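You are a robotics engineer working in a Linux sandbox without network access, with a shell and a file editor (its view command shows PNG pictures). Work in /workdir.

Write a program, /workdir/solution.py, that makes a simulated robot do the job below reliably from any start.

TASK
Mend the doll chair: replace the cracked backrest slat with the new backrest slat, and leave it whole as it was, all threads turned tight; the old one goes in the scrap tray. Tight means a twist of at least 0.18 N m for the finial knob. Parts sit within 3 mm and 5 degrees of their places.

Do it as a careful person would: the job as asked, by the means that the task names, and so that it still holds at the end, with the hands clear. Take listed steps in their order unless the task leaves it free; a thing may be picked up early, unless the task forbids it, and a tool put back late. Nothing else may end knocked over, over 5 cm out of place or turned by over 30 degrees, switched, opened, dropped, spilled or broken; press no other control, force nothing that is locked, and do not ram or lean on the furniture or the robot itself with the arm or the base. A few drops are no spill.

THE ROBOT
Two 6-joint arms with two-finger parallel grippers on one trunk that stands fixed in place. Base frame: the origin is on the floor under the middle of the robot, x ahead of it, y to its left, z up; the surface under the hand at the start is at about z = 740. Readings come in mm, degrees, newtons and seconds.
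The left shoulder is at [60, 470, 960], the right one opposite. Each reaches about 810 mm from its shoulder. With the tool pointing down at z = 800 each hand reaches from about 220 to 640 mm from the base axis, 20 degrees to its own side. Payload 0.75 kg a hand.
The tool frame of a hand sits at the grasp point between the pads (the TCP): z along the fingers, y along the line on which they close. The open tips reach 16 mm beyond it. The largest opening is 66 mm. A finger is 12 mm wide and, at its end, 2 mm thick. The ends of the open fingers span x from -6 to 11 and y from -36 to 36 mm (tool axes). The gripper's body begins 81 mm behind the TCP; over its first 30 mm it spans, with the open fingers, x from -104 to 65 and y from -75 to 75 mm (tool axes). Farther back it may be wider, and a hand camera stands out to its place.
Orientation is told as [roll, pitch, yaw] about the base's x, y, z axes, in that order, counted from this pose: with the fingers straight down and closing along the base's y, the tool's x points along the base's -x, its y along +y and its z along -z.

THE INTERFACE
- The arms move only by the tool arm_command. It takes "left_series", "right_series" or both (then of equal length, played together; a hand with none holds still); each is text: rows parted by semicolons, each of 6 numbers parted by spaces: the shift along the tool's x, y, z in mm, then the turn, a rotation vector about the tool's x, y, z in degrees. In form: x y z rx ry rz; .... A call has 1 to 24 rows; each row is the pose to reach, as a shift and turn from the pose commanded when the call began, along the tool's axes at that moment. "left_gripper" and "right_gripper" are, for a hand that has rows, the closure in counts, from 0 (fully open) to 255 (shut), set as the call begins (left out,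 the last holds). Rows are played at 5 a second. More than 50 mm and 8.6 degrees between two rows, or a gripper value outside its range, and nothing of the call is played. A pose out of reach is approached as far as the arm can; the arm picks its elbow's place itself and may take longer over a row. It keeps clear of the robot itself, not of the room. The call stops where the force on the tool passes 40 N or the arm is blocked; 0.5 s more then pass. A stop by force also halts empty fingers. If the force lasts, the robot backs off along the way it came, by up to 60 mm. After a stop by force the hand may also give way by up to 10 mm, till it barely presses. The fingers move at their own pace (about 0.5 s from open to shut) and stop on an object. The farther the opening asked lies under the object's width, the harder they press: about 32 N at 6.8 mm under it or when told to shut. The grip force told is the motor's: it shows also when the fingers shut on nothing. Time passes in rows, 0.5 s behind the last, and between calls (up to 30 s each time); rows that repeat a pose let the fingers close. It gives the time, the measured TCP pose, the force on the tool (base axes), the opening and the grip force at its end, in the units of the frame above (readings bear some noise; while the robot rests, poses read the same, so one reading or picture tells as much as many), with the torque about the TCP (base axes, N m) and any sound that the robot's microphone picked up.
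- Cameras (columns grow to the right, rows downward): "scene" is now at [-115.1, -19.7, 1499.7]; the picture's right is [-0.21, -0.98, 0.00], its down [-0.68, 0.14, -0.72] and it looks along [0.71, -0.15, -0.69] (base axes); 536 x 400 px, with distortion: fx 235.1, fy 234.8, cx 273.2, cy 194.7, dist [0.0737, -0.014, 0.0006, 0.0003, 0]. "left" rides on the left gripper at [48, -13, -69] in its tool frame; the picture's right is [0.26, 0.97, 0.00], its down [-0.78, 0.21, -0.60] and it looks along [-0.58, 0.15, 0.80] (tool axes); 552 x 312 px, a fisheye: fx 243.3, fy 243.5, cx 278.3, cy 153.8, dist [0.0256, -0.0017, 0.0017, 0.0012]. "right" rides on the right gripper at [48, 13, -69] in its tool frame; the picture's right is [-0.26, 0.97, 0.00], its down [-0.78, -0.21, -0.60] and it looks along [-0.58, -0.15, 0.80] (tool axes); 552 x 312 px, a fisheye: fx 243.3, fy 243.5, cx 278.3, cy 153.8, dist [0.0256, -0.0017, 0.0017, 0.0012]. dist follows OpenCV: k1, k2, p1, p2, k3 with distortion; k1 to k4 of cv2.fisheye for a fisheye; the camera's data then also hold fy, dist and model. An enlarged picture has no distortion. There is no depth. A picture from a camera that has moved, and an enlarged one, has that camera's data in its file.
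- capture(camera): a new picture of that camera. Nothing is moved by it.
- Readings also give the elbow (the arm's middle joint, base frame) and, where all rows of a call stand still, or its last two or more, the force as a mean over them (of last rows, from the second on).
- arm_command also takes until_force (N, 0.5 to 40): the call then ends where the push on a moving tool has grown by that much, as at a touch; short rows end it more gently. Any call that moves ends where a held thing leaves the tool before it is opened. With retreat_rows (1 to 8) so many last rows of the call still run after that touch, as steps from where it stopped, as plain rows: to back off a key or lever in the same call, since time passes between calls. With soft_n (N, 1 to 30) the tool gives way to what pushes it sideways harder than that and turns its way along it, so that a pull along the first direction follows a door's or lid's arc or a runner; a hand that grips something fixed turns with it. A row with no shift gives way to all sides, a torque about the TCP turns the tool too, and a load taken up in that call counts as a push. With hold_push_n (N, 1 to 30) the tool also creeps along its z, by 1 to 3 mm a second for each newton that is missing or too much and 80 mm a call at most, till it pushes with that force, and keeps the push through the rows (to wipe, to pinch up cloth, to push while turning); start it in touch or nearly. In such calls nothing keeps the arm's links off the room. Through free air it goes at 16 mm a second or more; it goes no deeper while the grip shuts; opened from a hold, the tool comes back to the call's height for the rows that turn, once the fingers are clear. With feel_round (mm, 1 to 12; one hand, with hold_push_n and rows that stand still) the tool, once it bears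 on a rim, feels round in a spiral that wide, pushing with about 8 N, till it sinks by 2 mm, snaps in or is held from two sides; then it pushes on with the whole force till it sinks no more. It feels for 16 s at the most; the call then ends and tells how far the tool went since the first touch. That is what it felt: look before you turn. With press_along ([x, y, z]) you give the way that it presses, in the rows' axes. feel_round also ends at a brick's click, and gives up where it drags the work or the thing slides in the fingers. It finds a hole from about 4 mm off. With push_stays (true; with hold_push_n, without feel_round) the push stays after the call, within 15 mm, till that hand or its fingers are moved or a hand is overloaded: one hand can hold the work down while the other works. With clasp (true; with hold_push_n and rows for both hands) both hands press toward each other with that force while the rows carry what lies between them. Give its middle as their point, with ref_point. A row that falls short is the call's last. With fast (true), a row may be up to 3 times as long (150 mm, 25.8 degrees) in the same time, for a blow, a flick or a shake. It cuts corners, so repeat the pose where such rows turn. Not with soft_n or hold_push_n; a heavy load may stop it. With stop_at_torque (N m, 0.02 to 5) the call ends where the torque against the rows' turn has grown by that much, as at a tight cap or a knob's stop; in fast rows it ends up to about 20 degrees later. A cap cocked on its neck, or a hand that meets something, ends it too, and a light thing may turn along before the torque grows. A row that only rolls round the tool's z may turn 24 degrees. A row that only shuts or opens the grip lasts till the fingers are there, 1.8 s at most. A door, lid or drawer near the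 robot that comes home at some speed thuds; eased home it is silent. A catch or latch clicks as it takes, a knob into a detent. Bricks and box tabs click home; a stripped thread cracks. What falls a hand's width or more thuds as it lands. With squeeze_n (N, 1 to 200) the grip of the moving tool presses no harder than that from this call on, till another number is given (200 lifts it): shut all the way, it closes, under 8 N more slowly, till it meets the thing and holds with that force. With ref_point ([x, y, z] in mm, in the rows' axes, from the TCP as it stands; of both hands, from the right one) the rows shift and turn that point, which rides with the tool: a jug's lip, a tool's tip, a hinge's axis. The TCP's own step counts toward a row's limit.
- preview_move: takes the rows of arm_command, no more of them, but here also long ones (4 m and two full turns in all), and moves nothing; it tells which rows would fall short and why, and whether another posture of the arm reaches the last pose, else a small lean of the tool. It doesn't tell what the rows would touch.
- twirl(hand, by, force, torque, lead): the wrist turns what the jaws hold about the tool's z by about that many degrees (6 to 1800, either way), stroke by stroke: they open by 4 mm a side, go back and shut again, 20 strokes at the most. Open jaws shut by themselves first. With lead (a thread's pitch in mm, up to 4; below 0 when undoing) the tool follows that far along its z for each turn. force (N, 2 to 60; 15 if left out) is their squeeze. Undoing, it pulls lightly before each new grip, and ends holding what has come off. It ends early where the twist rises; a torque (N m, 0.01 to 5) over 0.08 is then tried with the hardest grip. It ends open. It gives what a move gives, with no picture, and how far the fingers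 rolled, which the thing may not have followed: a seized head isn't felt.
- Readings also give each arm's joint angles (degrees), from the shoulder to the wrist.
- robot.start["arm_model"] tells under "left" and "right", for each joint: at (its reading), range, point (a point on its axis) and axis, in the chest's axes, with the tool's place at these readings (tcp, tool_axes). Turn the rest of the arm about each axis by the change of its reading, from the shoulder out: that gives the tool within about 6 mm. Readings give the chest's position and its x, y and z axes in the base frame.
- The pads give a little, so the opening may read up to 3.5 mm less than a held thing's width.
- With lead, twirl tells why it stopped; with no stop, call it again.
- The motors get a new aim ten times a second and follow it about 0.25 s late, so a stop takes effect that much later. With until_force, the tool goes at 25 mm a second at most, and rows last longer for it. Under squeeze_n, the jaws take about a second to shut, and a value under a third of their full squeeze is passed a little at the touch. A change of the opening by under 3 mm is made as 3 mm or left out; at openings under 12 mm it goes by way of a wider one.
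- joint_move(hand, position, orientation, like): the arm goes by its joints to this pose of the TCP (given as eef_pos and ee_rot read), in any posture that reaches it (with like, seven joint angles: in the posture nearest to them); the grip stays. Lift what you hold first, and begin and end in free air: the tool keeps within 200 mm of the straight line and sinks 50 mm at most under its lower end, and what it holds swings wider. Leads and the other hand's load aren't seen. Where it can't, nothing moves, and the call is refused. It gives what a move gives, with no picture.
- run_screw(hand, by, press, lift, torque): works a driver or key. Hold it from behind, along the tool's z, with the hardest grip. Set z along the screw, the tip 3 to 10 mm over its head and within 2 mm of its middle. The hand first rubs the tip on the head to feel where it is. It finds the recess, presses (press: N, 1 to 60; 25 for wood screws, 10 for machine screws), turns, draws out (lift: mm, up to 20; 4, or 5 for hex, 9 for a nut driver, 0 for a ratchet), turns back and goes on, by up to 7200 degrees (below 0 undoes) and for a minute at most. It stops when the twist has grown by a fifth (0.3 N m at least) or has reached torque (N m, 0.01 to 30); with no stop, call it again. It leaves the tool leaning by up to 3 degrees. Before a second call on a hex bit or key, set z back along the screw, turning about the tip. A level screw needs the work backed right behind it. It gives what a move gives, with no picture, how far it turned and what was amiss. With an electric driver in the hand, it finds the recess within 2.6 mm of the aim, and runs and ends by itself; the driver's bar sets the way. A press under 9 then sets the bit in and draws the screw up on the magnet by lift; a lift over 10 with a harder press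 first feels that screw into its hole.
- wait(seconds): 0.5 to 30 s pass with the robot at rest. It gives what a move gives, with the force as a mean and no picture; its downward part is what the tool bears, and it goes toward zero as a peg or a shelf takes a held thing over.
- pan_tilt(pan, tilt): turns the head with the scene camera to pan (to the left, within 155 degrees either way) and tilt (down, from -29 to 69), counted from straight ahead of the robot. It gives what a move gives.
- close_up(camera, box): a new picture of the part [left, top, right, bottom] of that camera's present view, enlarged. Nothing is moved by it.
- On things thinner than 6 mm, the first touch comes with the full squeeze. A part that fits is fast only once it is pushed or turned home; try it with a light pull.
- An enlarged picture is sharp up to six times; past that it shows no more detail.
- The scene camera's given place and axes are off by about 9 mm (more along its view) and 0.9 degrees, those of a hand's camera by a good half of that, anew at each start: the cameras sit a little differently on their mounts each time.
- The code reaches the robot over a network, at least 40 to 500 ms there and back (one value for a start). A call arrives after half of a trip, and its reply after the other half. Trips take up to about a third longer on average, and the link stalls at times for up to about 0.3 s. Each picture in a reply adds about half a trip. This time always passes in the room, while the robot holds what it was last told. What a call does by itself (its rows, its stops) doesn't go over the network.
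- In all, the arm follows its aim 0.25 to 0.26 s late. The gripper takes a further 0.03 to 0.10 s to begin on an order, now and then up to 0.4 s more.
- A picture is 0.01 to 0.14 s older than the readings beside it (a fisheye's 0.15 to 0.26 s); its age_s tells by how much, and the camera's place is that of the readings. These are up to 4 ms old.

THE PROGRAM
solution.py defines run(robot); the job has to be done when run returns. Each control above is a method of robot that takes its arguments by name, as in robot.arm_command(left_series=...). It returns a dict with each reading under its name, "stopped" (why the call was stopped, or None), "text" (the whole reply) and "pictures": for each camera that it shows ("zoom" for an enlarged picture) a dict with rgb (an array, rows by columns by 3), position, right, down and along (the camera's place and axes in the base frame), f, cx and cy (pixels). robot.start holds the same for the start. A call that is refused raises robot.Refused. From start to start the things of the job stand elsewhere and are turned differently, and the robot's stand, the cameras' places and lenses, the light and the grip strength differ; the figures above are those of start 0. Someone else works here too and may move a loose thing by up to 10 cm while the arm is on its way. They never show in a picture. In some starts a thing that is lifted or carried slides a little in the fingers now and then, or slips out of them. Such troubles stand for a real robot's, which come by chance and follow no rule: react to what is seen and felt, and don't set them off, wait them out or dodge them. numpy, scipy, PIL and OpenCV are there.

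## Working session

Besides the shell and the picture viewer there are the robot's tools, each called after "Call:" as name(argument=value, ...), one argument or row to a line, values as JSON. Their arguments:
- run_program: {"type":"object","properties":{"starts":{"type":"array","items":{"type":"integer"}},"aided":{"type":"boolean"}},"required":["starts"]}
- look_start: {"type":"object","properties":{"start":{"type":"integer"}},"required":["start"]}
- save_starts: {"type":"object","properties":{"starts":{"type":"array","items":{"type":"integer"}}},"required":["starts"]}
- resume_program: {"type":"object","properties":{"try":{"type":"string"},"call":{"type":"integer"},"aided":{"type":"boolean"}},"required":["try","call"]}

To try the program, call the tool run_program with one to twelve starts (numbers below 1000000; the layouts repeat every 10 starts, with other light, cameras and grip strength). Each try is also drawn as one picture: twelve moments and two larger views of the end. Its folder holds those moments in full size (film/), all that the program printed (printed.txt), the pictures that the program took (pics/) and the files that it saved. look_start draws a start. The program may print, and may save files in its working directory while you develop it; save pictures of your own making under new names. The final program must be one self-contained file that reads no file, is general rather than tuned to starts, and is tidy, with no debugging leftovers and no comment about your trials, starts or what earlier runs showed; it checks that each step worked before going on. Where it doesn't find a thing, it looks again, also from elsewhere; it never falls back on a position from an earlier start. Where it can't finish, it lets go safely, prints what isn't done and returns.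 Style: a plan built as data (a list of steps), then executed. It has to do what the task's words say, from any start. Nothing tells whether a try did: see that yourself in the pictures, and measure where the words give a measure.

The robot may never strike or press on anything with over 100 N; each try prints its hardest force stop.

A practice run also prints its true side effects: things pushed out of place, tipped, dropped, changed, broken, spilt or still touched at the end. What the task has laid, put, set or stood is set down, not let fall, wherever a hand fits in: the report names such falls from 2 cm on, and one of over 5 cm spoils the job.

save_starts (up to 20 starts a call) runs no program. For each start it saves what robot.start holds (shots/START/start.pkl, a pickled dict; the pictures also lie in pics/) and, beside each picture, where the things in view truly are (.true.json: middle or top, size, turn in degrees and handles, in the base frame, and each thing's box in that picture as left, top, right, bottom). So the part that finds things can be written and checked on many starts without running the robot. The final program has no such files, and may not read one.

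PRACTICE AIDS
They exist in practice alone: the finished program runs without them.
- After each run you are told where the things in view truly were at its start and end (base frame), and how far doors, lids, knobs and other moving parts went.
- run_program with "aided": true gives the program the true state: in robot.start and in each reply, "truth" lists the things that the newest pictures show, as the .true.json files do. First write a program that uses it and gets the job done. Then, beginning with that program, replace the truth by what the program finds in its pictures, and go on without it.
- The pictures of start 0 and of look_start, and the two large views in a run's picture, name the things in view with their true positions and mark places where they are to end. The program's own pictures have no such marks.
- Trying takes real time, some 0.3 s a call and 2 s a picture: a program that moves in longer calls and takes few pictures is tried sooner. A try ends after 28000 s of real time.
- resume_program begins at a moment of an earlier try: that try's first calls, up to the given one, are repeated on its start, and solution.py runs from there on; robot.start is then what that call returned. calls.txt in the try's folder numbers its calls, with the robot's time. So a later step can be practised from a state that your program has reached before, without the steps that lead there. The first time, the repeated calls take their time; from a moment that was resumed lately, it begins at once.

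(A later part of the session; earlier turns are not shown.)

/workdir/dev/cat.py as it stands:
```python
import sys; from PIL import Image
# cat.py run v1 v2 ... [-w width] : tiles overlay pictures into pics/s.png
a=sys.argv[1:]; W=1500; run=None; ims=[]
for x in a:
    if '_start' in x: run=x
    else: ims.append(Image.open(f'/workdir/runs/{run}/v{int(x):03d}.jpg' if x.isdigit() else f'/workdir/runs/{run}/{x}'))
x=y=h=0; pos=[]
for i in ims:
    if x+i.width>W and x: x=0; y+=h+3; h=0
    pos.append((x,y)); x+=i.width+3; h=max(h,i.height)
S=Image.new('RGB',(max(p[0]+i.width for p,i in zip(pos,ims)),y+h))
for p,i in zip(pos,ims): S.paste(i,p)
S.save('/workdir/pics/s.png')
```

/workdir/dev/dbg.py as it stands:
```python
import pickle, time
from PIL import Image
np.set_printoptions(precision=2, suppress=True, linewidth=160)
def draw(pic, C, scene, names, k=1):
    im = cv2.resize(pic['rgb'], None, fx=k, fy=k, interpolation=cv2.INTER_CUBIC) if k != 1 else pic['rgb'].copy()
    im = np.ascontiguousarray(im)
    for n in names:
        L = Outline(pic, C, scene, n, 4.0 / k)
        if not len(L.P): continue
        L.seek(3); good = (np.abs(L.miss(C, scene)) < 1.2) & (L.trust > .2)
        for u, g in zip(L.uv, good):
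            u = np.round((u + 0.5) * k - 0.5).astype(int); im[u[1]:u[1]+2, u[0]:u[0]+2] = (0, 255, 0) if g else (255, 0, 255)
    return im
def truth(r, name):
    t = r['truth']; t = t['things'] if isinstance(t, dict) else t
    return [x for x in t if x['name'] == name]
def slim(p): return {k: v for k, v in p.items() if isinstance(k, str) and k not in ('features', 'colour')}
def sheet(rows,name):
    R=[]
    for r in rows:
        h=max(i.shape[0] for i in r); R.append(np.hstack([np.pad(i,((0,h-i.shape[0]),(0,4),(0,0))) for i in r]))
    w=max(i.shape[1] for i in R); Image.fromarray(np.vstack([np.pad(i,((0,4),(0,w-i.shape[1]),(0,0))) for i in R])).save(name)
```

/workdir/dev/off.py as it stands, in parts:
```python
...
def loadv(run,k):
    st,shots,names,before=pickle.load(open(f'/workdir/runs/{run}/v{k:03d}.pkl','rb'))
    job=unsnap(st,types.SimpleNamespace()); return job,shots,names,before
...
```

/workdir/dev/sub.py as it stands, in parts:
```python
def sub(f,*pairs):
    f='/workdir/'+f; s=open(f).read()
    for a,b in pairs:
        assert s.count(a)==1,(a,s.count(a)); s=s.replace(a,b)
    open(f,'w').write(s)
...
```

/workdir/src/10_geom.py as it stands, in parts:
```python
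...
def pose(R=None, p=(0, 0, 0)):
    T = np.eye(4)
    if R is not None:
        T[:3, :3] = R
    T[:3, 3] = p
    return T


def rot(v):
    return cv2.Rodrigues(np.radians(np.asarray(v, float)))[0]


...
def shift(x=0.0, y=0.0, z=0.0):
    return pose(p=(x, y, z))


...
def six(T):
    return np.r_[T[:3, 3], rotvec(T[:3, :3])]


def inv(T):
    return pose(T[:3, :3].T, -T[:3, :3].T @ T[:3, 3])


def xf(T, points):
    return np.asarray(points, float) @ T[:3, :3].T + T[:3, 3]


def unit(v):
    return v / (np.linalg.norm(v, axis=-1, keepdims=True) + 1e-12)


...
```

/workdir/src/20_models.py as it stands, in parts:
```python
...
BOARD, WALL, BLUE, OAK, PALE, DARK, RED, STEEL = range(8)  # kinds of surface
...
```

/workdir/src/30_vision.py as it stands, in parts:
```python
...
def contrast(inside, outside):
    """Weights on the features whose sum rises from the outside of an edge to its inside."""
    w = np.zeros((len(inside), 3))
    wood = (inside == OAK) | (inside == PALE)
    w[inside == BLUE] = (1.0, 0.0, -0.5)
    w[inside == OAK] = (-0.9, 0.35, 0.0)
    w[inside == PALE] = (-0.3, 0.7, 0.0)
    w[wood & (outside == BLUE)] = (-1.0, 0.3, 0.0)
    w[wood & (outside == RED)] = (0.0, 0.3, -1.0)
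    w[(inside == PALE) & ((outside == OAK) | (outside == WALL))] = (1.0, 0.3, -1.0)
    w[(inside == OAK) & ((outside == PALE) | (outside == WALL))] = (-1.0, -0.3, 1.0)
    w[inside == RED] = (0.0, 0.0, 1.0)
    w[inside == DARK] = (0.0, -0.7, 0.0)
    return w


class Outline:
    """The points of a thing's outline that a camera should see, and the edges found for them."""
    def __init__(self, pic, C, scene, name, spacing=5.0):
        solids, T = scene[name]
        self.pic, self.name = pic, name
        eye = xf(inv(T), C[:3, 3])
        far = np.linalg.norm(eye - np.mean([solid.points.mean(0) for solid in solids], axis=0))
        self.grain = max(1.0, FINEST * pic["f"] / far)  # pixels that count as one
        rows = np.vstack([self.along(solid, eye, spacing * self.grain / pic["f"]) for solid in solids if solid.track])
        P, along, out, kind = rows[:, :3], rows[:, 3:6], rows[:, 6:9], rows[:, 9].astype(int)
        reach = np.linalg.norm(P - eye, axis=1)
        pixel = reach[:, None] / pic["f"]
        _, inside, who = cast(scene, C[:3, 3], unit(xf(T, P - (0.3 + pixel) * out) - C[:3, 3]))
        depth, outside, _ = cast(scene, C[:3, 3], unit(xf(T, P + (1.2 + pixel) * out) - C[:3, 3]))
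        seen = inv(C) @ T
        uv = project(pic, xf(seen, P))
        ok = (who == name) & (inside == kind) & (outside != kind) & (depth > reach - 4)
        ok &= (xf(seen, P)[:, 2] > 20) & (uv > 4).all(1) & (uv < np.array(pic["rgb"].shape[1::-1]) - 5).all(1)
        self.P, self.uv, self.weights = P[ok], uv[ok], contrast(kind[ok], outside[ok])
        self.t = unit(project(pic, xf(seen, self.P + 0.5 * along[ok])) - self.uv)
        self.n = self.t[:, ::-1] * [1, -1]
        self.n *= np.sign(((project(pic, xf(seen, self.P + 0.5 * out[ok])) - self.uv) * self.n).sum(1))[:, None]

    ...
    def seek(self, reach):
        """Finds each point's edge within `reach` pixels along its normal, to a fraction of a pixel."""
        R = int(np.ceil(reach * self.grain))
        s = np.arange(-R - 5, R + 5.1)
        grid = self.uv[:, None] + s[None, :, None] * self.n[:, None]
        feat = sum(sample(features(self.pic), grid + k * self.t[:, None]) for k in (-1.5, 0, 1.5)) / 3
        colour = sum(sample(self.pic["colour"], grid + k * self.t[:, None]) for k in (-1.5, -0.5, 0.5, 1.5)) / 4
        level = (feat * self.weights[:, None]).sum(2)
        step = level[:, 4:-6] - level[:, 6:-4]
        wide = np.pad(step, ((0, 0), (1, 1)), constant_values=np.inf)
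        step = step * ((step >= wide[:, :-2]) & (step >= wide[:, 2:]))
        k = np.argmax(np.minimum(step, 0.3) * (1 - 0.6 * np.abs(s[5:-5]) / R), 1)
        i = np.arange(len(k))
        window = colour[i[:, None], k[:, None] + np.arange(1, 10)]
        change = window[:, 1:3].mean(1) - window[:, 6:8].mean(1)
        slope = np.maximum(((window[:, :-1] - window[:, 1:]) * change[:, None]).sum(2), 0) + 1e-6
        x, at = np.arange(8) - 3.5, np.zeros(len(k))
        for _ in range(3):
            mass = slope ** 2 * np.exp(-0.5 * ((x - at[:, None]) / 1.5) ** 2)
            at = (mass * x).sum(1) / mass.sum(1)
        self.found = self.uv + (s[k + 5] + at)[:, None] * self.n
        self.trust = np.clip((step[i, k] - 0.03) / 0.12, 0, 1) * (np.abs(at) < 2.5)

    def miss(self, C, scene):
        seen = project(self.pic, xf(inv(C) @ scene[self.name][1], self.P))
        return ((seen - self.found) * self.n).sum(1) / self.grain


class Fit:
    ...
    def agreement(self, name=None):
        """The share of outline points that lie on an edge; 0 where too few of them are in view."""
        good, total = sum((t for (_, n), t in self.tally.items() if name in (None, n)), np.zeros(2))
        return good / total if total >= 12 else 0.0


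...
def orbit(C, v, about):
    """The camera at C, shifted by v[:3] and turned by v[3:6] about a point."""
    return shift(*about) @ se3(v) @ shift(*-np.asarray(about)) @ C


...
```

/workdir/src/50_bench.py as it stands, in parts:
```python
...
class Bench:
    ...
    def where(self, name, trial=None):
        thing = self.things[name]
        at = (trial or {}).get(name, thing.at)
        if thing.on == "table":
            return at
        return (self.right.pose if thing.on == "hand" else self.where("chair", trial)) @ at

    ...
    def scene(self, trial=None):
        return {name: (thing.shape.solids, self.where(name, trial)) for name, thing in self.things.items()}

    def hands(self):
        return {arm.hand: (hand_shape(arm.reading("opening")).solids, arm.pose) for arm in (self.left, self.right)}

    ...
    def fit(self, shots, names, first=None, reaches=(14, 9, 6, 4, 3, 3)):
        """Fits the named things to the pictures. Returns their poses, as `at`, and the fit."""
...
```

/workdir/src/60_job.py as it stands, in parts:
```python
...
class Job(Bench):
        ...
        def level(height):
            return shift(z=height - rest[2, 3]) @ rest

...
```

View /workdir/runs/024_start8/film.png

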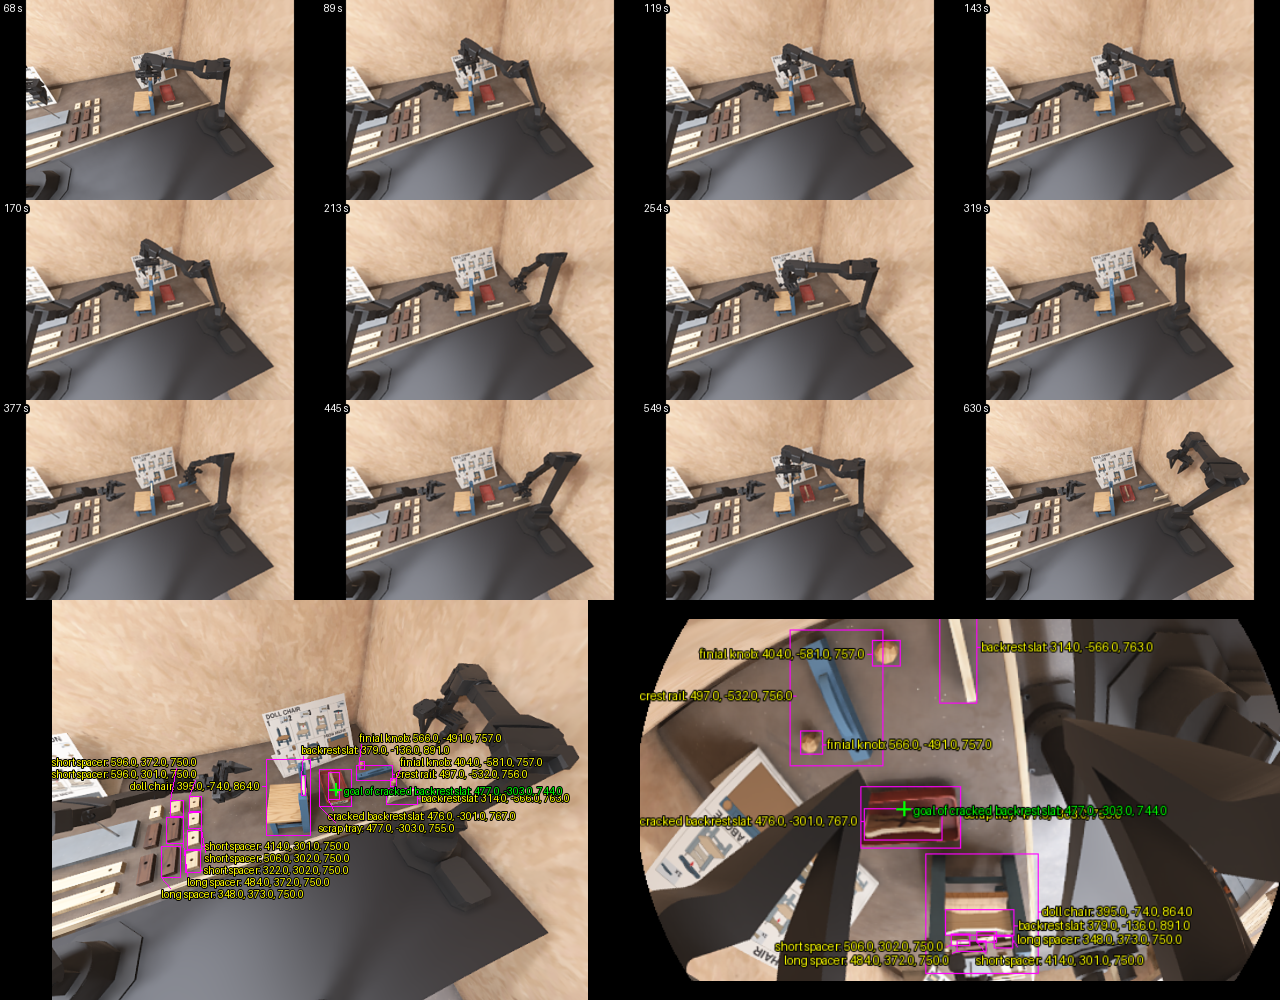

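```bash
cd /workdir/runs/024_start8; python3 - <<'E'
import pickle, numpy as np
L=pickle.load(open('log.pkl','rb'))
for n,name,kw,r in L:
    if name=='arm_command' and (176<=n<=194 or 209<=n<=224 or 324<=n<=332):
        print(n, r['right_eef_pos'], r['right_ee_rot'], r['right_joint angles'], r['right_elbow'], r['right_ft_force'], (r['stopped'] or '')[:20])
E
cat /workdir/dev/load.py; python3 - <<'E'
import pickle,numpy as np
s=pickle.load(open('/workdir/shots/0/start.pkl','rb'))
m=s['arm_model']['right']
for k,v in m.items(): print(k,np.array(v).round(2).tolist())
E
```

```text
177 [381.2, -142.8, 1050.7] [-1.3, 2.1, -14.9] [45.0, 22.1, 0.0, 61.3, 1.2, 98.8, 60.1] [179.1, -351.0, 1216.1] [-2.1, -2.8, -2.8] 
178 [362.7, -471.1, 1073.3] [1.8, 1.8, -0.4] [-1.4, -9.5, 0.0, 98.2, 1.8, 93.2, -1.0] [69.2, -470.0, 1266.0] [-0.9, -0.4, -1.6] 
180 [495.6, -531.1, 1047.9] [-2.2, 2.4, -90.0] [-8.9, 18.0, 0.0, 68.1, 2.0, 96.5, 81.2] [207.2, -493.1, 1227.0] [0.6, -0.6, -0.3] 
181 [495.2, -528.4, 800.2] [-1.6, 2.0, -90.9] [-8.5, 31.8, 0.0, 96.1, 2.3, 54.1, 81.0] [265.9, -501.1, 1184.0] [2.0, -1.0, -0.1] 
184 [493.3, -526.6, 763.5] [-2.3, 2.0, -91.0] [-8.3, 36.3, 0.0, 96.5, 2.3, 49.9, 81.1] [283.2, -502.1, 1167.1] [0.4, 0.1, -0.1] 
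185 [493.7, -526.3, 763.2] [-2.1, 2.0, -90.7] [-8.2, 36.3, 0.0, 96.6, 2.3, 49.6, 80.9] [283.2, -502.1, 1167.1] [0.4, -0.7, 1.8] 
186 [491.1, -533.9, 765.4] [-3.0, 1.3, -91.4] [-8.9, 36.2, 0.0, 96.2, 1.2, 50.7, 81.6] [282.3, -505.1, 1166.8] [1.9, 0.6, -1.1] 
187 [492.8, -535.1, 769.5] [-2.4, 1.0, -91.0] [-8.8, 35.6, 0.0, 96.2, 0.9, 50.7, 81.5] [281.0, -503.9, 1168.9] [2.1, 0.9, -1.1] 
188 [494.8, -535.2, 770.9] [-1.8, 1.0, -91.3] [-8.9, 35.4, 0.0, 96.3, 1.1, 50.3, 81.6] [280.1, -504.0, 1170.1] [4.4, 3.2, 1.0] 
189 [494.2, -534.9, 771.8] [-2.0, 1.1, -91.1] [-8.9, 35.3, 0.0, 96.3, 1.1, 50.6, 81.4] [279.0, -504.3, 1169.9] [2.8, 5.1, 0.7] 
190 [496.4, -535.2, 768.1] [-1.4, 0.9, -91.6] [-8.8, 35.7, 0.0, 96.3, 1.0, 49.4, 82.1] [281.0, -503.9, 1169.0] [-0.3, 6.0, 4.5] 
191 [496.8, -535.2, 767.9] [-1.2, 0.9, -91.7] [-8.8, 35.8, 0.0, 96.3, 1.0, 49.3, 82.1] [281.0, -503.9, 1169.0] [-1.1, 7.8, 4.6] 
192 [492.6, -527.8, 790.7] [-2.7, 2.0, -91.1] [-8.3, 33.0, 0.0, 96.0, 2.1, 54.0, 81.4] [270.9, -501.0, 1179.0] [2.1, -0.2, -0.6] 
194 [495.0, -528.2, 1044.4] [-3.1, 2.5, -89.8] [-8.5, 18.3, 0.0, 68.3, 2.0, 96.8, 81.4] [209.1, -492.1, 1225.9] [0.7, 0.4, -0.1] 
210 [381.4, -140.2, 1052.4] [-1.1, 2.0, -14.9] [45.2, 22.5, 0.0, 60.4, 1.2, 99.2, 60.3] [180.0, -350.0, 1214.1] [-3.2, -2.5, -2.7] 
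211 [363.1, -471.3, 1072.4] [1.8, 1.7, -0.4] [-1.4, -9.5, 0.0, 98.3, 1.7, 93.0, -1.0] [69.1, -470.0, 1265.9] [0.7, 0.8, -0.2] 
213 [363.4, -470.8, 1072.4] [2.5, 0.2, 37.2] [-1.4, -9.5, 0.0, 98.3, 1.9, 92.9, -38.6] [69.1, -470.0, 1265.9] [-0.1, 0.4, -1.3] 
214 [316.3, -554.4, 1050.3] [1.3, -2.5, 89.7] [-19.6, -15.5, 0.0, 108.5, 1.8, 89.1, -109.5] [39.0, -462.1, 1264.9] [1.6, -0.1, 0.2] 
215 [316.8, -553.1, 818.9] [1.3, -2.2, 88.8] [-19.1, 5.7, 0.0, 135.6, 2.6, 40.7, -110.0] [143.9, -499.0, 1252.9] [0.4, -0.8, -0.5] 
218 [315.4, -553.0, 784.0] [2.0, -2.3, 89.0] [-19.1, 12.4, 0.0, 136.5, 2.7, 33.8, -110.5] [175.9, -510.0, 1240.1] [-0.2, -0.6, 1.0] 
219 [315.7, -550.7, 784.0] [1.8, -2.1, 89.1] [-18.6, 12.2, 0.0, 136.8, 2.6, 33.3, -110.0] [174.9, -508.9, 1241.0] [1.3, 0.2, 1.1] 
220 [314.2, -561.6, 791.6] [1.9, -1.4, 88.0] [-20.3, 10.9, 0.0, 136.2, 1.1, 35.1, -109.2] [168.1, -509.9, 1243.0] [0.6, -0.7, -0.2] 
221 [314.5, -561.2, 782.4] [1.9, -1.3, 88.1] [-20.2, 12.7, 0.0, 136.4, 1.0, 33.1, -109.2] [176.9, -513.2, 1238.9] [-2.3, 0.5, 14.0] 
222 [314.7, -561.3, 782.4] [1.8, -1.3, 88.1] [-20.2, 12.7, 0.0, 136.4, 1.0, 33.0, -109.2] [176.8, -513.0, 1240.0] [0.1, 0.7, 0.6] 
223 [314.7, -551.4, 815.7] [2.0, -2.3, 89.1] [-18.9, 6.2, 0.0, 135.7, 2.4, 40.7, -110.0] [147.1, -499.9, 1252.0] [-1.2, 0.7, -0.5] 
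326 [383.6, -142.8, 1047.0] [-2.1, 2.1, -16.1] [45.0, 23.0, 0.0, 60.6, 0.8, 99.3, 61.1] [182.1, -347.9, 1213.0] [-2.7, -2.4, -2.1] 
327 [384.2, -142.4, 1048.7] [2.4, 1.2, 93.4] [45.0, 23.0, 0.0, 60.2, 0.7, 99.4, -48.3] [182.1, -347.9, 1213.0] [-2.6, -2.0, -2.2] 
328 [319.4, -576.8, 1053.2] [1.7, -4.8, 90.9] [-24.9, -12.5, 0.0, 105.1, 3.5, 91.0, -116.0] [53.9, -466.9, 1265.9] [-2.0, 2.7, 1.0] stopped in row 15 (r
329 [319.6, -577.1, 1053.0] [1.7, -4.7, 90.9] [-24.9, -12.5, 0.0, 105.2, 3.4, 90.9, -116.0] [53.9, -466.9, 1265.9] [-1.1, 3.3, 1.4] 
330 [318.6, -577.4, 1057.5] [1.8, -4.4, 90.8] [-24.8, -12.7, 0.0, 104.4, 3.1, 91.8, -115.7] [53.1, -466.9, 1265.9] [-0.4, 1.2, -1.2] 
331 [318.9, -577.0, 1057.9] [2.0, -4.8, 90.8] [-24.8, -12.5, 0.0, 104.2, 3.4, 92.1, -115.8] [53.8, -467.1, 1265.9] [-0.6, 0.9, 0.7] stopped in row 4 (ri
332 [318.8, -577.3, 1057.8] [2.0, -4.6, 90.9] [-24.8, -12.5, 0.0, 104.2, 3.2, 92.1, -115.8] [53.8, -467.1, 1265.9] [-0.1, 1.5, 0.5] 
import glob
for f in sorted(glob.glob('/workdir/src/*.py'))+['/workdir/dev/dbg.py']: exec(compile(open(f).read(),f,'exec'))
at [49.46, 6.14, 0.0, 62.37, 0.07, 112.54, 49.27]
range [[-175.0, 175.0], [-104.0, 70.0], [0.0, 0.0], [2.0, 178.0], [-175.0, 175.0], [-105.0, 126.0], [-175.0, 175.0]]
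point [[60.0, -470.0, -48.0], [60.0, -470.0, 0.0], [60.0, -470.0, 0.0], [119.4, -400.6, 291.9], [240.3, -259.2, 365.2], [300.8, -188.5, 401.8], [299.5, -189.9, 297.1]]
axis [[0.0, 0.0, 1.0], [-0.76, 0.65, 0.0], [0.0, 0.0, 0.0], [-0.76, 0.65, 0.0], [0.6, 0.71, 0.37], [-0.76, 0.65, 0.0], [-0.01, -0.01, -1.0]]Traceback (most recent call last):
  File "<stdin>", line 4, in <module>
numpy._core._exceptions._UFuncOutputCastingError: Cannot cast ufunc 'multiply' output from dtype('float64') to dtype('bool') with casting rule 'same_kind'
```

```bash
cd /workdir; cat dev/off.py; python3 - <<'E'
import pickle,numpy as np,cv2
from PIL import Image
ims=[]
for run,f in (('024_start8','step12.pkl'),('022_start7','step04.pkl')):
    st=pickle.load(open(f'/workdir/runs/{run}/{f}','rb'))
    print(st['arms'][1]['offsets'], st['floor'])
    for n,t in st['things'].items(): print(n,t[1],t[2][:3,3].round(0))
    m=st['maps']['table']; r=st['maps']['room']
    im=np.dstack([(m>0)*200,(r>0)*120,np.clip(m,0,100)*2]).astype(np.uint8)
    im=cv2.resize(im,None,fx=5,fy=5,interpolation=cv2.INTER_NEAREST)
    im=np.ascontiguousarray(im[::-1,::-1])
    ims.append(im[:400])
    for x in (260,300,350,400,450,500,550,600):
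        i=int((x-60)/10+70); row=m[i]>0; j=np.where(row)[0]
        print(x, 'y from', (j.min()-70)*10-470 if len(j) else None,end='; ')
    print()
Image.fromarray(np.hstack(ims)).save('pics/s.png')
E
python3 - <<'E'
import json,glob
d=json.load(open(sorted(glob.glob('/workdir/shots/8/pics/*scene.true.json'))[0]))
t=d['things'] if isinstance(d,dict) else d
for x in t: print(x['name'],{k:v for k,v in x.items() if k not in ('name','box')})
E
```

```text
exec(open('/workdir/dev/load.py').read())
STOP=0;RESUME=None;KEEP=0
import types
_src=open('/workdir/dev/watch.py').read()
exec(_src[_src.index('SHAPES = '):_src.index('_execute, _run')])
def loadv(run,k):
    st,shots,names,before=pickle.load(open(f'/workdir/runs/{run}/v{k:03d}.pkl','rb'))
    job=unsnap(st,types.SimpleNamespace()); return job,shots,names,before
def overlay(job,shots,names,at,f):
    about=xf(job.where(names[0],at),job.things[names[0]].shape.middle); sc={**job.scene(at),**job.hands()}
    return [draw(p,orbit(C,v,about),sc,names) for (_,p,C),v in zip(shots,f.x.reshape(-1,6)[len(names):])]
[-4.33651939e-06  1.74100470e-01 -3.15058737e-01 -8.36635906e-01
 -1.55188847e+00 -1.23903627e+00] 739.4088199266906
chair table [ 387. -138.  739.]
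cracked slat table [ 484. -303.  743.]
sound slat table [ 321. -568.  739.]
rail table [ 506. -536.  739.]
left knob table [ 411. -584.  739.]
right knob table [ 573. -493.  739.]
tray table [ 486. -305.  739.]
new slat chair [ -1.  -1. 128.]
260 y from None; 300 y from -660; 350 y from -650; 400 y from -650; 450 y from -650; 500 y from -650; 550 y from -660; 600 y from -660; 
[-2.58436926e-06  1.10808988e-01  2.92125223e-01 -4.43953490e+00
  3.77560659e-01 -2.89384887e+00] 738.5930916121088
chair table [ 381. -149.  738.]
cracked slat chair [  0.   0. 128.]
sound slat chair [  0.   0. 174.]
rail chair [  1.   1. 222.]
left knob chair [-75.   0. 241.]
right knob chair [ 75.   0. 241.]
tray table [ 485. -322.  738.]
new slat table [ 334. -323.  739.]
260 y from -660; 300 y from -670; 350 y from -670; 400 y from -660; 450 y from -670; 500 y from -670; 550 y from -670; 600 y from -670; 
doll chair {'centre': [412.0, -93.0, 864.0], 'size': [184.0, 156.0, 249.0], 'yaw': -107.0, 'tilt': 0, 'foot_top_z': [740.0, 989.0]}
backrest slat {'centre': [309.0, -315.0, 763.0], 'size': [136.0, 12.0, 46.0], 'yaw': -96.0, 'tilt': 0, 'foot_top_z': [740.0, 786.0]}
backrest slat {'centre': [474.0, -112.0, 937.0], 'size': [136.0, 12.0, 46.0], 'yaw': -107.0, 'tilt': 0, 'foot_top_z': [914.0, 960.0]}
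crest rail {'centre': [474.0, -112.0, 977.0], 'size': [188.0, 28.0, 32.0], 'yaw': -107.0, 'tilt': 0, 'foot_top_z': [961.0, 992.0]}
finial knob {'centre': [495.0, -40.0, 998.0], 'size': [28.0, 28.0, 34.0], 'yaw': -107.0, 'tilt': 0, 'foot_top_z': [981.0, 1015.0]}
finial knob {'centre': [452.0, -183.0, 998.0], 'size': [28.0, 28.0, 34.0], 'yaw': -107.0, 'tilt': 0, 'foot_top_z': [981.0, 1015.0]}
cracked backrest slat {'centre': [474.0, -112.0, 891.0], 'size': [136.0, 12.0, 46.0], 'yaw': -107.0, 'tilt': 0, 'foot_top_z': [868.0, 914.0]}
doll scrap {'top': [477.0, -303.0, 744.0], 'size': [104.0, 194.0], 'yaw': -98.0}
long spacer {'centre': [346.0, 444.0, 750.0], 'size': [100.0, 38.0, 20.0], 'yaw': 1.0, 'tilt': 0, 'foot_top_z': [740.0, 760.0]}
scrap tray {'centre': [477.0, -303.0, 755.0], 'size': [110.0, 200.0, 30.0], 'yaw': -98.0, 'tilt': 0, 'foot_top_z': [740.0, 770.0]}
long spacer {'centre': [348.0, 373.0, 750.0], 'size': [100.0, 38.0, 20.0], 'yaw': -180.0, 'tilt': 0, 'foot_top_z': [740.0, 760.0]}
short spacer {'centre': [322.0, 302.0, 750.0], 'size': [60.0, 38.0, 20.0], 'yaw': 0.0, 'tilt': 0, 'foot_top_z': [740.0, 760.0]}
long spacer {'centre': [482.0, 443.0, 750.0], 'size': [100.0, 38.0, 20.0], 'yaw': 179.0, 'tilt': 0, 'foot_top_z': [740.0, 760.0]}
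```

View /workdir/pics/s.png

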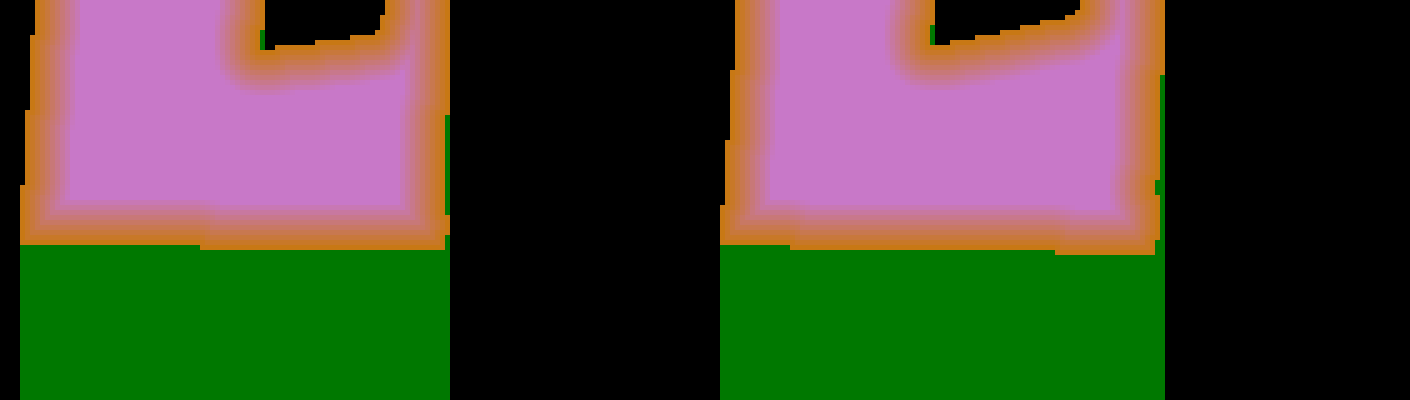

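```bash
cd /workdir/runs/024_start8; nproc; python3 - <<'E'
import pickle, numpy as np
L=pickle.load(open('log.pkl','rb'))
T={int(l.split()[0]):float(l.split()[1]) for l in open('calls.txt') if l.split()[0].isdigit()}
for n,name,kw,r in L:
    if 44<=n<=112 or 259<=n<=295:
        rows=len(kw.get('right_series',kw.get('left_series','')).split(';')) if name=='arm_command' else 0
        print(f"{n}:{name[:3]}{rows or ''}{'L' if 'left_series' in kw else ''}={T[n]-T[n-1]:.1f}",end=' ')
E
ls pics | wc -l; ls pics | sed -n 1,12p
```

```text
2
44:arm17L=4.0 45:clo=0.0 46:arm14L=3.7 47:arm12L=2.9 48:arm3=1.2 49:arm6=1.8 50:arm3=1.1 51:clo=0.1 52:clo=0.1 53:arm14=3.6 54:arm10=2.5 55:arm10=2.6 56:arm10=2.5 57:arm10=2.6 58:arm8=2.1 59:arm17=4.2 60:arm16=4.0 61:arm17=4.1 62:arm16=3.8 63:arm17=4.2 64:arm16=4.0 65:arm17=4.1 66:arm16=4.0 67:arm17=4.1 68:arm16=4.0 69:arm17=4.1 70:arm16=4.0 71:arm15=3.8 72:arm8=2.1 73:clo=0.1 74:clo=0.1 75:arm8=2.3 76:arm3=2.0 77:arm8=2.2 78:arm3=1.1 79:arm12=3.0 80:arm3=1.1 81:clo=0.1 82:clo=0.1 83:arm7=2.2 84:arm10=2.6 85:arm10=2.5 86:arm10=2.6 87:arm10=2.5 88:arm10=2.6 89:arm6=2.4 90:arm15=3.9 91:arm14=3.6 92:arm7=2.1 93:arm8=2.2 94:clo=0.0 95:clo=0.1 96:arm3=1.5 97:arm11=2.8 98:clo=0.1 99:arm2=1.9 100:arm10=2.5 101:arm10=2.6 102:clo=0.1 103:clo=0.0 104:arm5=1.7 105:arm10=2.6 106:arm10=2.5 107:arm10=2.6 108:arm7=2.0 109:arm3=1.7 110:arm8=2.2 111:clo=0.0 112:arm9=2.5 259:clo=0.1 260:arm8=2.2 261:arm14=3.4 262:clo=0.0 263:arm4=1.5 264:arm9=2.4 265:clo=0.0 266:arm10=2.7 267:arm10=2.6 268:arm10=2.5 269:arm10=2.6 270:arm10=2.6 271:arm3=1.5 272:arm9=2.3 273:arm9=2.4 274:arm2=1.0 275:arm10=2.6 276:arm3=1.2 277:clo=0.0 278:clo=0.1 279:clo=0.1 280:arm4=1.7 281:arm10=2.6 282:arm10=2.6 283:arm10=2.5 284:arm10=2.6 285:arm10=2.5 286:clo=0.1 287:clo=0.1 288:clo=0.1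 289:arm16=4.2 290:clo=0.0 291:clo=0.1 292:clo=0.1 293:arm10=3.0 294:arm3=1.2 295:arm3=1.1 160
054_zoom.json
054_zoom.png
056_zoom.json
056_zoom.png
064_zoom.json
064_zoom.png
065_zoom.json
065_zoom.png
095_zoom.json
095_zoom.png
096_zoom.json
096_zoom.png
```

```bash
cd /workdir; python3 dev/cat.py 024_start8 24 32; stat -c '%n %y' runs/021_start1*/printed.txt runs/021_start1*/solution.py | cut -c1-60
```

```text
runs/021_start10/printed.txt 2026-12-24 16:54:15.740376938 +
runs/021_start11/printed.txt 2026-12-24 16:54:18.068003166 +
runs/021_start12/printed.txt 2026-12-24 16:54:17.125490932 +
runs/021_start13/printed.txt 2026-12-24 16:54:46.078503875 +
runs/021_start18/printed.txt 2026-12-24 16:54:15.671067281 +
runs/021_start19/printed.txt 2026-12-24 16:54:46.783396835 +
runs/021_start10/solution.py 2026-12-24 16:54:15.233594043 +
runs/021_start11/solution.py 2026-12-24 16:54:17.558605217 +
runs/021_start12/solution.py 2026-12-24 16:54:16.626434108 +
runs/021_start13/solution.py 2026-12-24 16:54:45.590888278 +
runs/021_start18/solution.py 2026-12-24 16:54:15.157800950 +
runs/021_start19/solution.py 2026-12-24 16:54:46.279211584 +
```

View /workdir/pics/s.png

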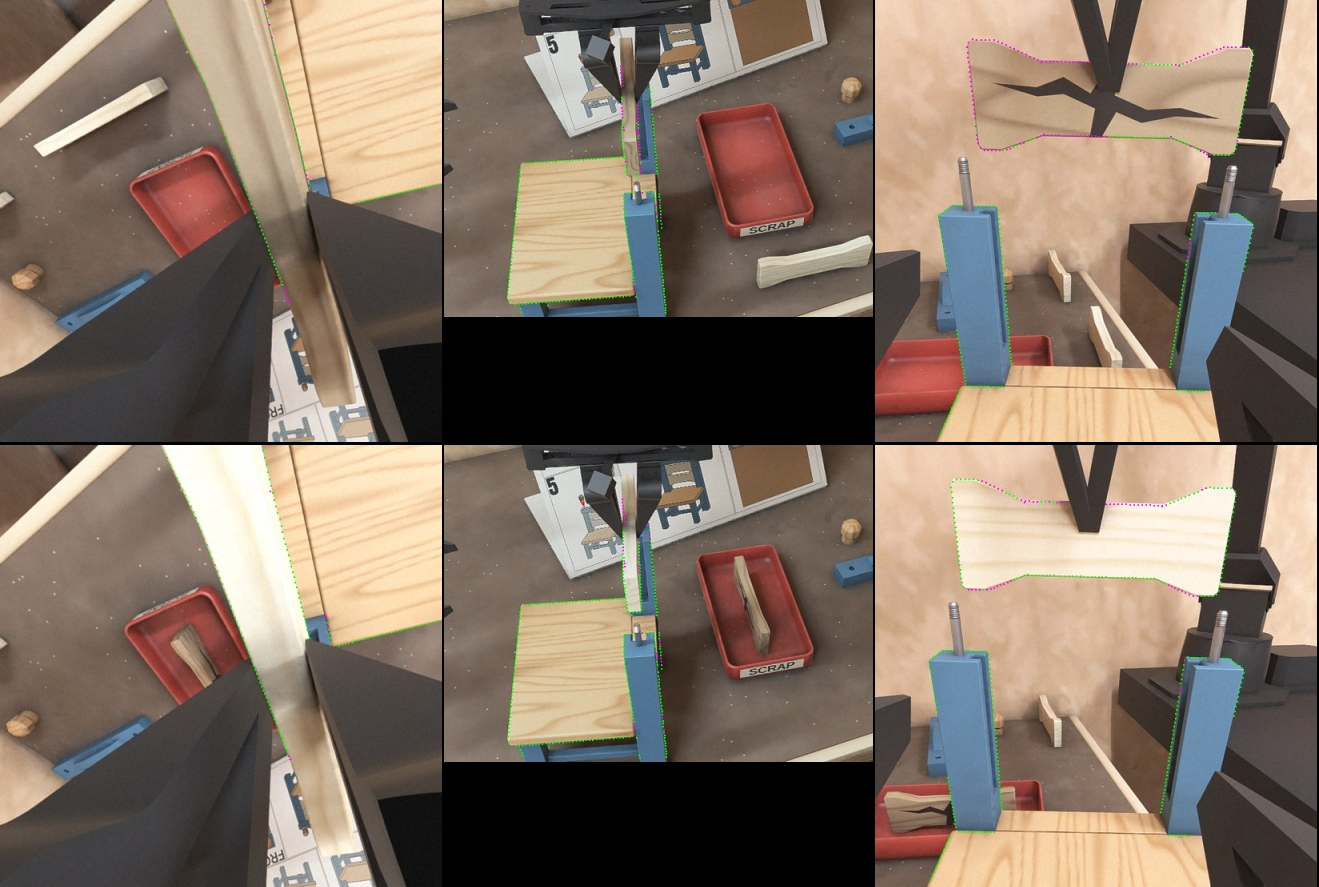

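```bash
cd /workdir; cat dev/sub.py; cat > dev/g1.py <<'E'
exec(open('/workdir/dev/off.py').read())
for k in (18,19,23,24,27,31,32,33,37,38,1,4,8):
    job,shots,names,before=loadv('024_start8',k)
    at,f=job.fit(shots,names,before)
    n=names[-1]
    print(k,n,round(f.agreement(n),2),[tuple(t) for (i,m),t in f.tally.items() if m==n], six(inv(job.where('chair',at))@job.where(n,at)).round(1) if len(names)>1 else '')
    if k in (19,24,32):
        at,f=job.fit(shots,names,{**before,n:before[n]@shift(0,0,30)@pose(rot((0,25,0)))}); print('    wrong',round(f.agreement(n),2))
E
python3 dev/g1.py; python3 - <<'E'
exec(open('/workdir/dev/sub.py').read())
sub('/workdir/src/30_vision.py',
("""    w[(inside == PALE) & ((outside == OAK) | (outside == WALL))] = (1.0, 0.3, -1.0)
    w[(inside == OAK) & ((outside == PALE) | (outside == WALL))] = (-1.0, -0.3, 1.0)
""","""    w[(inside == PALE) & ((outside == OAK) | (outside == WALL))] = (1.0, 0.0, -1.0)
    w[(inside == OAK) & ((outside == PALE) | (outside == WALL))] = (-1.0, 0.0, 1.0)
"""),
("""        step = level[:, 4:-6] - level[:, 6:-4]
""","""        step = level[:, 4:-6] - level[:, 6:-4]
        step += 0.6 * self.woody[:, None] * np.abs(feat[:, 4:-6, 1] - feat[:, 6:-4, 1])
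"""),
("""        self.t = unit(""","""        self.woody = np.isin(kind[ok], (OAK, PALE)) & np.isin(outside[ok], (OAK, PALE, WALL))  # either may be brighter
        self.t = unit("""))
E
python3 dev/g1.py
```

```text
def sub(f,*pairs):
    f='/workdir/'+f; s=open(f).read()
    for a,b in pairs:
        assert s.count(a)==1,(a,s.count(a)); s=s.replace(a,b)
    open(f,'w').write(s)
def cut(f,a,b,new):
    f='/workdir/'+f; s=open(f).read(); assert s.count(a)==1,(a,s.count(a)); i=s.index(a); j=s.index(b,i+1) if b else len(s)
    open(f,'w').write(s[:i]+new+s[j:])
18 sound slat 0.87 [(np.int64(60), np.int64(65)), (np.int64(28), np.int64(44)), (np.int64(80), np.int64(84))] [  0.9  -0.3 174.2   0.3  -0.    0. ]
19 sound slat 0.73 [(np.int64(51), np.int64(52)), (np.int64(22), np.int64(42)), (np.int64(103), np.int64(147))] [  5.   -3.4 257.7   0.8  -0.5   0.8]
    wrong 0.26
23 cracked slat 0.75 [(np.int64(76), np.int64(108)), (np.int64(10), np.int64(19)), (np.int64(70), np.int64(82))] [  1.1   1.  127.8   2.3  -0.1  -0.1]
24 cracked slat 0.56 [(np.int64(66), np.int64(78)), (np.int64(22), np.int64(55)), (np.int64(68), np.int64(146))] [  4.2  -2.4 254.7   0.9  -0.6   0.6]
    wrong 0.24
27 cracked slat 0.78 [(np.int64(61), np.int64(76)), (np.int64(41), np.int64(55))] 
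31 new slat 0.83 [(np.int64(75), np.int64(77)), (np.int64(45), np.int64(60)), (np.int64(108), np.int64(138))] [  8.2  -6.  268.1  -0.4   0.1   1.3]
32 new slat 0.79 [(np.int64(77), np.int64(79)), (np.int64(42), np.int64(57)), (np.int64(103), np.int64(146))] [  0.3  -0.7 256.6  -0.1  -0.2  -0.1]
    wrong 0.34
33 new slat 0.83 [(np.int64(80), np.int64(83)), (np.int64(44), np.int64(53)), (np.int64(108), np.int64(142))] [  0.1  -1.6 220.7  -0.3   0.3   0.3]
37 new slat 0.84 [(np.int64(80), np.int64(82)), (np.int64(37), np.int64(47)), (np.int64(103), np.int64(132))] [ -0.4  -0.6 212.9  -0.2   0.1  -0. ]
38 new slat 0.9 [(np.int64(104), np.int64(111)), (np.int64(17), np.int64(26)), (np.int64(76), np.int64(83))] [ -0.5  -0.5 128.1  -0.   -0.1  -0. ]
1 left knob 0.8 [(np.int64(48), np.int64(66)), (np.int64(29), np.int64(30))] [-75.7  -0.2 242.   -0.2  -0.3  22.4]
4 left knob 0.77 [(np.int64(47), np.int64(64)), (np.int64(14), np.int64(15))] [-69.   -7.5 263.4  -0.1  -1.8   2.2]
8 right knob 0.95 [(np.int64(70), np.int64(74)), (np.int64(22), np.int64(23))] [ 75.3  -0.4 241.7   0.1   0.1  22.5]
18 sound slat 0.87 [(np.int64(60), np.int64(65)), (np.int64(28), np.int64(44)), (np.int64(80), np.int64(84))] [  0.9  -0.3 174.2   0.3  -0.    0. ]
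19 sound slat 0.73 [(np.int64(51), np.int64(52)), (np.int64(22), np.int64(42)), (np.int64(103), np.int64(147))] [  5.   -3.4 257.7   0.8  -0.5   0.8]
    wrong 0.26
23 cracked slat 0.75 [(np.int64(76), np.int64(108)), (np.int64(10), np.int64(19)), (np.int64(70), np.int64(82))] [  1.1   1.  127.8   2.3  -0.1  -0.1]
24 cracked slat 0.56 [(np.int64(66), np.int64(78)), (np.int64(22), np.int64(55)), (np.int64(68), np.int64(146))] [  4.2  -2.4 254.7   0.9  -0.6   0.6]
    wrong 0.24
27 cracked slat 0.78 [(np.int64(61), np.int64(76)), (np.int64(41), np.int64(55))] 
31 new slat 0.83 [(np.int64(75), np.int64(77)), (np.int64(45), np.int64(60)), (np.int64(108), np.int64(138))] [  8.2  -6.  268.1  -0.4   0.1   1.3]
32 new slat 0.79 [(np.int64(77), np.int64(79)), (np.int64(42), np.int64(57)), (np.int64(103), np.int64(146))] [  0.3  -0.7 256.6  -0.1  -0.2  -0.1]
    wrong 0.34
33 new slat 0.83 [(np.int64(80), np.int64(83)), (np.int64(44), np.int64(53)), (np.int64(108), np.int64(142))] [  0.1  -1.6 220.7  -0.3   0.3   0.3]
37 new slat 0.84 [(np.int64(80), np.int64(82)), (np.int64(37), np.int64(47)), (np.int64(103), np.int64(132))] [ -0.4  -0.6 212.9  -0.2   0.1  -0. ]
38 new slat 0.9 [(np.int64(104), np.int64(111)), (np.int64(17), np.int64(26)), (np.int64(76), np.int64(83))] [ -0.5  -0.5 128.1  -0.   -0.1  -0. ]
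1 left knob 0.8 [(np.int64(48), np.int64(66)), (np.int64(29), np.int64(30))] [-75.7  -0.2 242.   -0.2  -0.3  22.4]
4 left knob 0.77 [(np.int64(47), np.int64(64)), (np.int64(14), np.int64(15))] [-69.   -7.5 263.4  -0.1  -1.8   2.2]
8 right knob 0.95 [(np.int64(70), np.int64(74)), (np.int64(22), np.int64(23))] [ 75.3  -0.4 241.7   0.1   0.1  22.5]Traceback (most recent call last):
  File "<stdin>", line 2, in <module>
  File "<string>", line 2, in sub
FileNotFoundError: [Errno 2] No such file or directory: '/workdir//workdir/src/30_vision.py'
```

```bash
cd /workdir; sed -i 's/\[tuple(t) for/[f"{t[0]}\/{t[1]}" for/' dev/g1.py; python3 - <<'E'
exec(open('/workdir/dev/sub.py').read())
sub('src/30_vision.py',
("""    w[(inside == PALE) & ((outside == OAK) | (outside == WALL))] = (1.0, 0.3, -1.0)
    w[(inside == OAK) & ((outside == PALE) | (outside == WALL))] = (-1.0, -0.3, 1.0)
""","""    w[(inside == PALE) & ((outside == OAK) | (outside == WALL))] = (1.0, 0.0, -1.0)
    w[(inside == OAK) & ((outside == PALE) | (outside == WALL))] = (-1.0, 0.0, 1.0)
"""),
("""        step = level[:, 4:-6] - level[:, 6:-4]
""","""        step = level[:, 4:-6] - level[:, 6:-4]
        step += 0.6 * self.woody[:, None] * np.abs(feat[:, 4:-6, 1] - feat[:, 6:-4, 1])
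"""),
("""        self.t = unit(""","""        self.woody = np.isin(kind[ok], (OAK, PALE)) & np.isin(outside[ok], (OAK, PALE, WALL))  # either may be brighter
        self.t = unit("""))
E
python3 dev/g1.py
```

```text
18 sound slat 0.86 ['60/65', '26/44', '80/84'] [  0.9  -0.2 174.2   0.4  -0.1   0. ]
19 sound slat 0.73 ['51/52', '22/42', '103/147'] [  5.   -3.3 257.7   0.9  -0.5   0.8]
    wrong 0.23
23 cracked slat 0.76 ['77/108', '12/19', '69/82'] [  1.1   1.  127.8   2.2  -0.1  -0.1]
24 cracked slat 0.6 ['60/78', '25/56', '82/146'] [  4.1  -2.5 254.9   1.1  -0.4   0.8]
    wrong 0.23
27 cracked slat 0.78 ['61/76', '41/55'] 
31 new slat 0.82 ['75/77', '45/61', '107/138'] [  8.2  -5.9 268.1  -0.3   0.1   1.3]
32 new slat 0.79 ['77/79', '41/57', '105/146'] [  0.3  -0.7 256.6  -0.   -0.2  -0.1]
    wrong 0.34
33 new slat 0.83 ['80/83', '44/53', '108/142'] [  0.1  -1.6 220.7  -0.3   0.3   0.3]
37 new slat 0.85 ['80/82', '38/47', '105/132'] [ -0.4  -0.6 212.9  -0.2   0.1   0. ]
38 new slat 0.9 ['104/111', '17/26', '76/83'] [ -0.5  -0.5 128.1  -0.   -0.1  -0. ]
1 left knob 0.8 ['48/66', '29/30'] [-75.7  -0.2 242.   -0.2  -0.3  22.4]
4 left knob 0.77 ['47/64', '14/15'] [-69.   -7.5 263.4  -0.1  -1.8   2.2]
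8 right knob 0.95 ['70/74', '22/23'] [ 75.3  -0.4 241.7   0.1   0.1  22.5]
```

```bash
cd /workdir; cat > dev/g2.py <<'E'
exec(open('/workdir/dev/off.py').read())
ims=[]
for k in (32,19):
    job,shots,names,before=loadv('024_start8',k)
    at,f=job.fit(shots,names,before)
    about=xf(job.where(names[0],at),job.things[names[0]].shape.middle); sc={**job.scene(at),**job.hands()}
    _,p,C=shots[2]; C=orbit(C,f.x.reshape(-1,6)[-1],about)
    L=Outline(p,C,sc,names[-1]); L.seek(3); m=L.miss(C,sc)
    print('grain',L.grain,p['f'])
    o=np.lexsort((L.P[:,0],L.P[:,2]>23))
    print(' '.join(f"({L.P[i,0]:.0f},{L.P[i,1]:.0f},{L.P[i,2]:.0f}):{m[i]:.1f}/{L.trust[i]:.1f}" for i in o[::4]))
    ims.append(draw(p,C,sc,names[-1:],3)[90:750,300:1600])
sheet([[i] for i in ims],'pics/s.png')
E
python3 dev/g2.py
```

```text
grain 1.0 517.6
(-68,-6,21):-0.1/1.0 (-68,-6,11):0.3/1.0 (-67,-6,1):0.5/1.0 (-58,-6,0):0.9/1.0 (-48,-6,2):1.9/1.0 (-40,-6,5):0.7/1.0 (-33,-6,8):-0.3/1.0 (-23,-6,8):-0.4/1.0 (-13,-6,8):-0.3/1.0 (-4,-6,8):-0.2/1.0 (6,-6,8):-0.4/1.0 (16,-6,8):-0.3/1.0 (26,-6,8):-0.1/1.0 (35,6,7):-0.5/1.0 (45,6,3):1.6/1.0 (54,0,0):2.7/0.0 (62,-6,0):0.2/1.0 (68,-6,18):0.1/1.0 (68,-6,8):0.2/1.0 (-68,-6,40):0.4/1.0 (-68,-6,30):0.1/1.0 (-67,-6,45):-0.5/0.8 (-58,-6,46):-0.0/1.0 (-48,-6,44):3.3/0.2 (-40,-6,41):0.5/0.5 (-33,-6,38):-1.4/1.0 (-23,-6,38):-0.5/0.8 (-13,-6,38):-1.5/0.3 (13,-6,38):-1.4/1.0 (23,-6,38):-1.5/1.0 (33,-6,38):-1.6/1.0 (40,-6,41):-0.5/1.0 (48,-6,44):0.9/1.0 (58,-6,46):-0.1/1.0 (67,-6,45):0.1/1.0 (68,-6,35):0.1/1.0 (68,-6,25):0.0/1.0
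grain 1.0 523.6
(-68,-6,21):-0.1/1.0 (-68,-6,11):0.2/1.0 (-67,-6,1):0.5/1.0 (-58,-6,0):1.2/1.0 (-48,-6,2):2.4/1.0 (-40,-6,5):0.9/1.0 (-33,-6,8):0.0/1.0 (-23,-6,8):-0.2/1.0 (-14,-6,8):0.0/1.0 (-5,-6,8):-0.3/1.0 (5,-6,8):-0.1/1.0 (14,-6,8):-0.3/1.0 (23,-6,8):-0.2/1.0 (33,-6,8):-0.2/1.0 (43,6,4):1.0/1.0 (53,6,0):2.6/0.0 (60,-6,0):0.1/1.0 (68,-6,21):0.1/1.0 (68,-6,11):0.0/1.0 (-68,-6,43):0.4/0.9 (-68,-6,33):0.3/1.0 (-68,-6,23):0.2/1.0 (-60,-6,46):-0.3/1.0 (-51,-6,45):1.5/1.0 (-42,-6,41):0.5/0.7 (-34,0,38):4.8/0.0 (-26,-6,38):-1.5/0.9 (-16,-6,38):-2.2/0.4 (9,-6,38):-0.5/0.7 (19,-6,38):-1.6/1.0 (28,-6,38):-1.9/1.0 (38,6,40):-1.4/1.0 (48,6,44):0.3/1.0 (55,-6,46):0.5/1.0 (65,-6,46):-0.3/1.0 (68,-6,38):0.2/1.0 (68,-6,28):0.2/1.0
```

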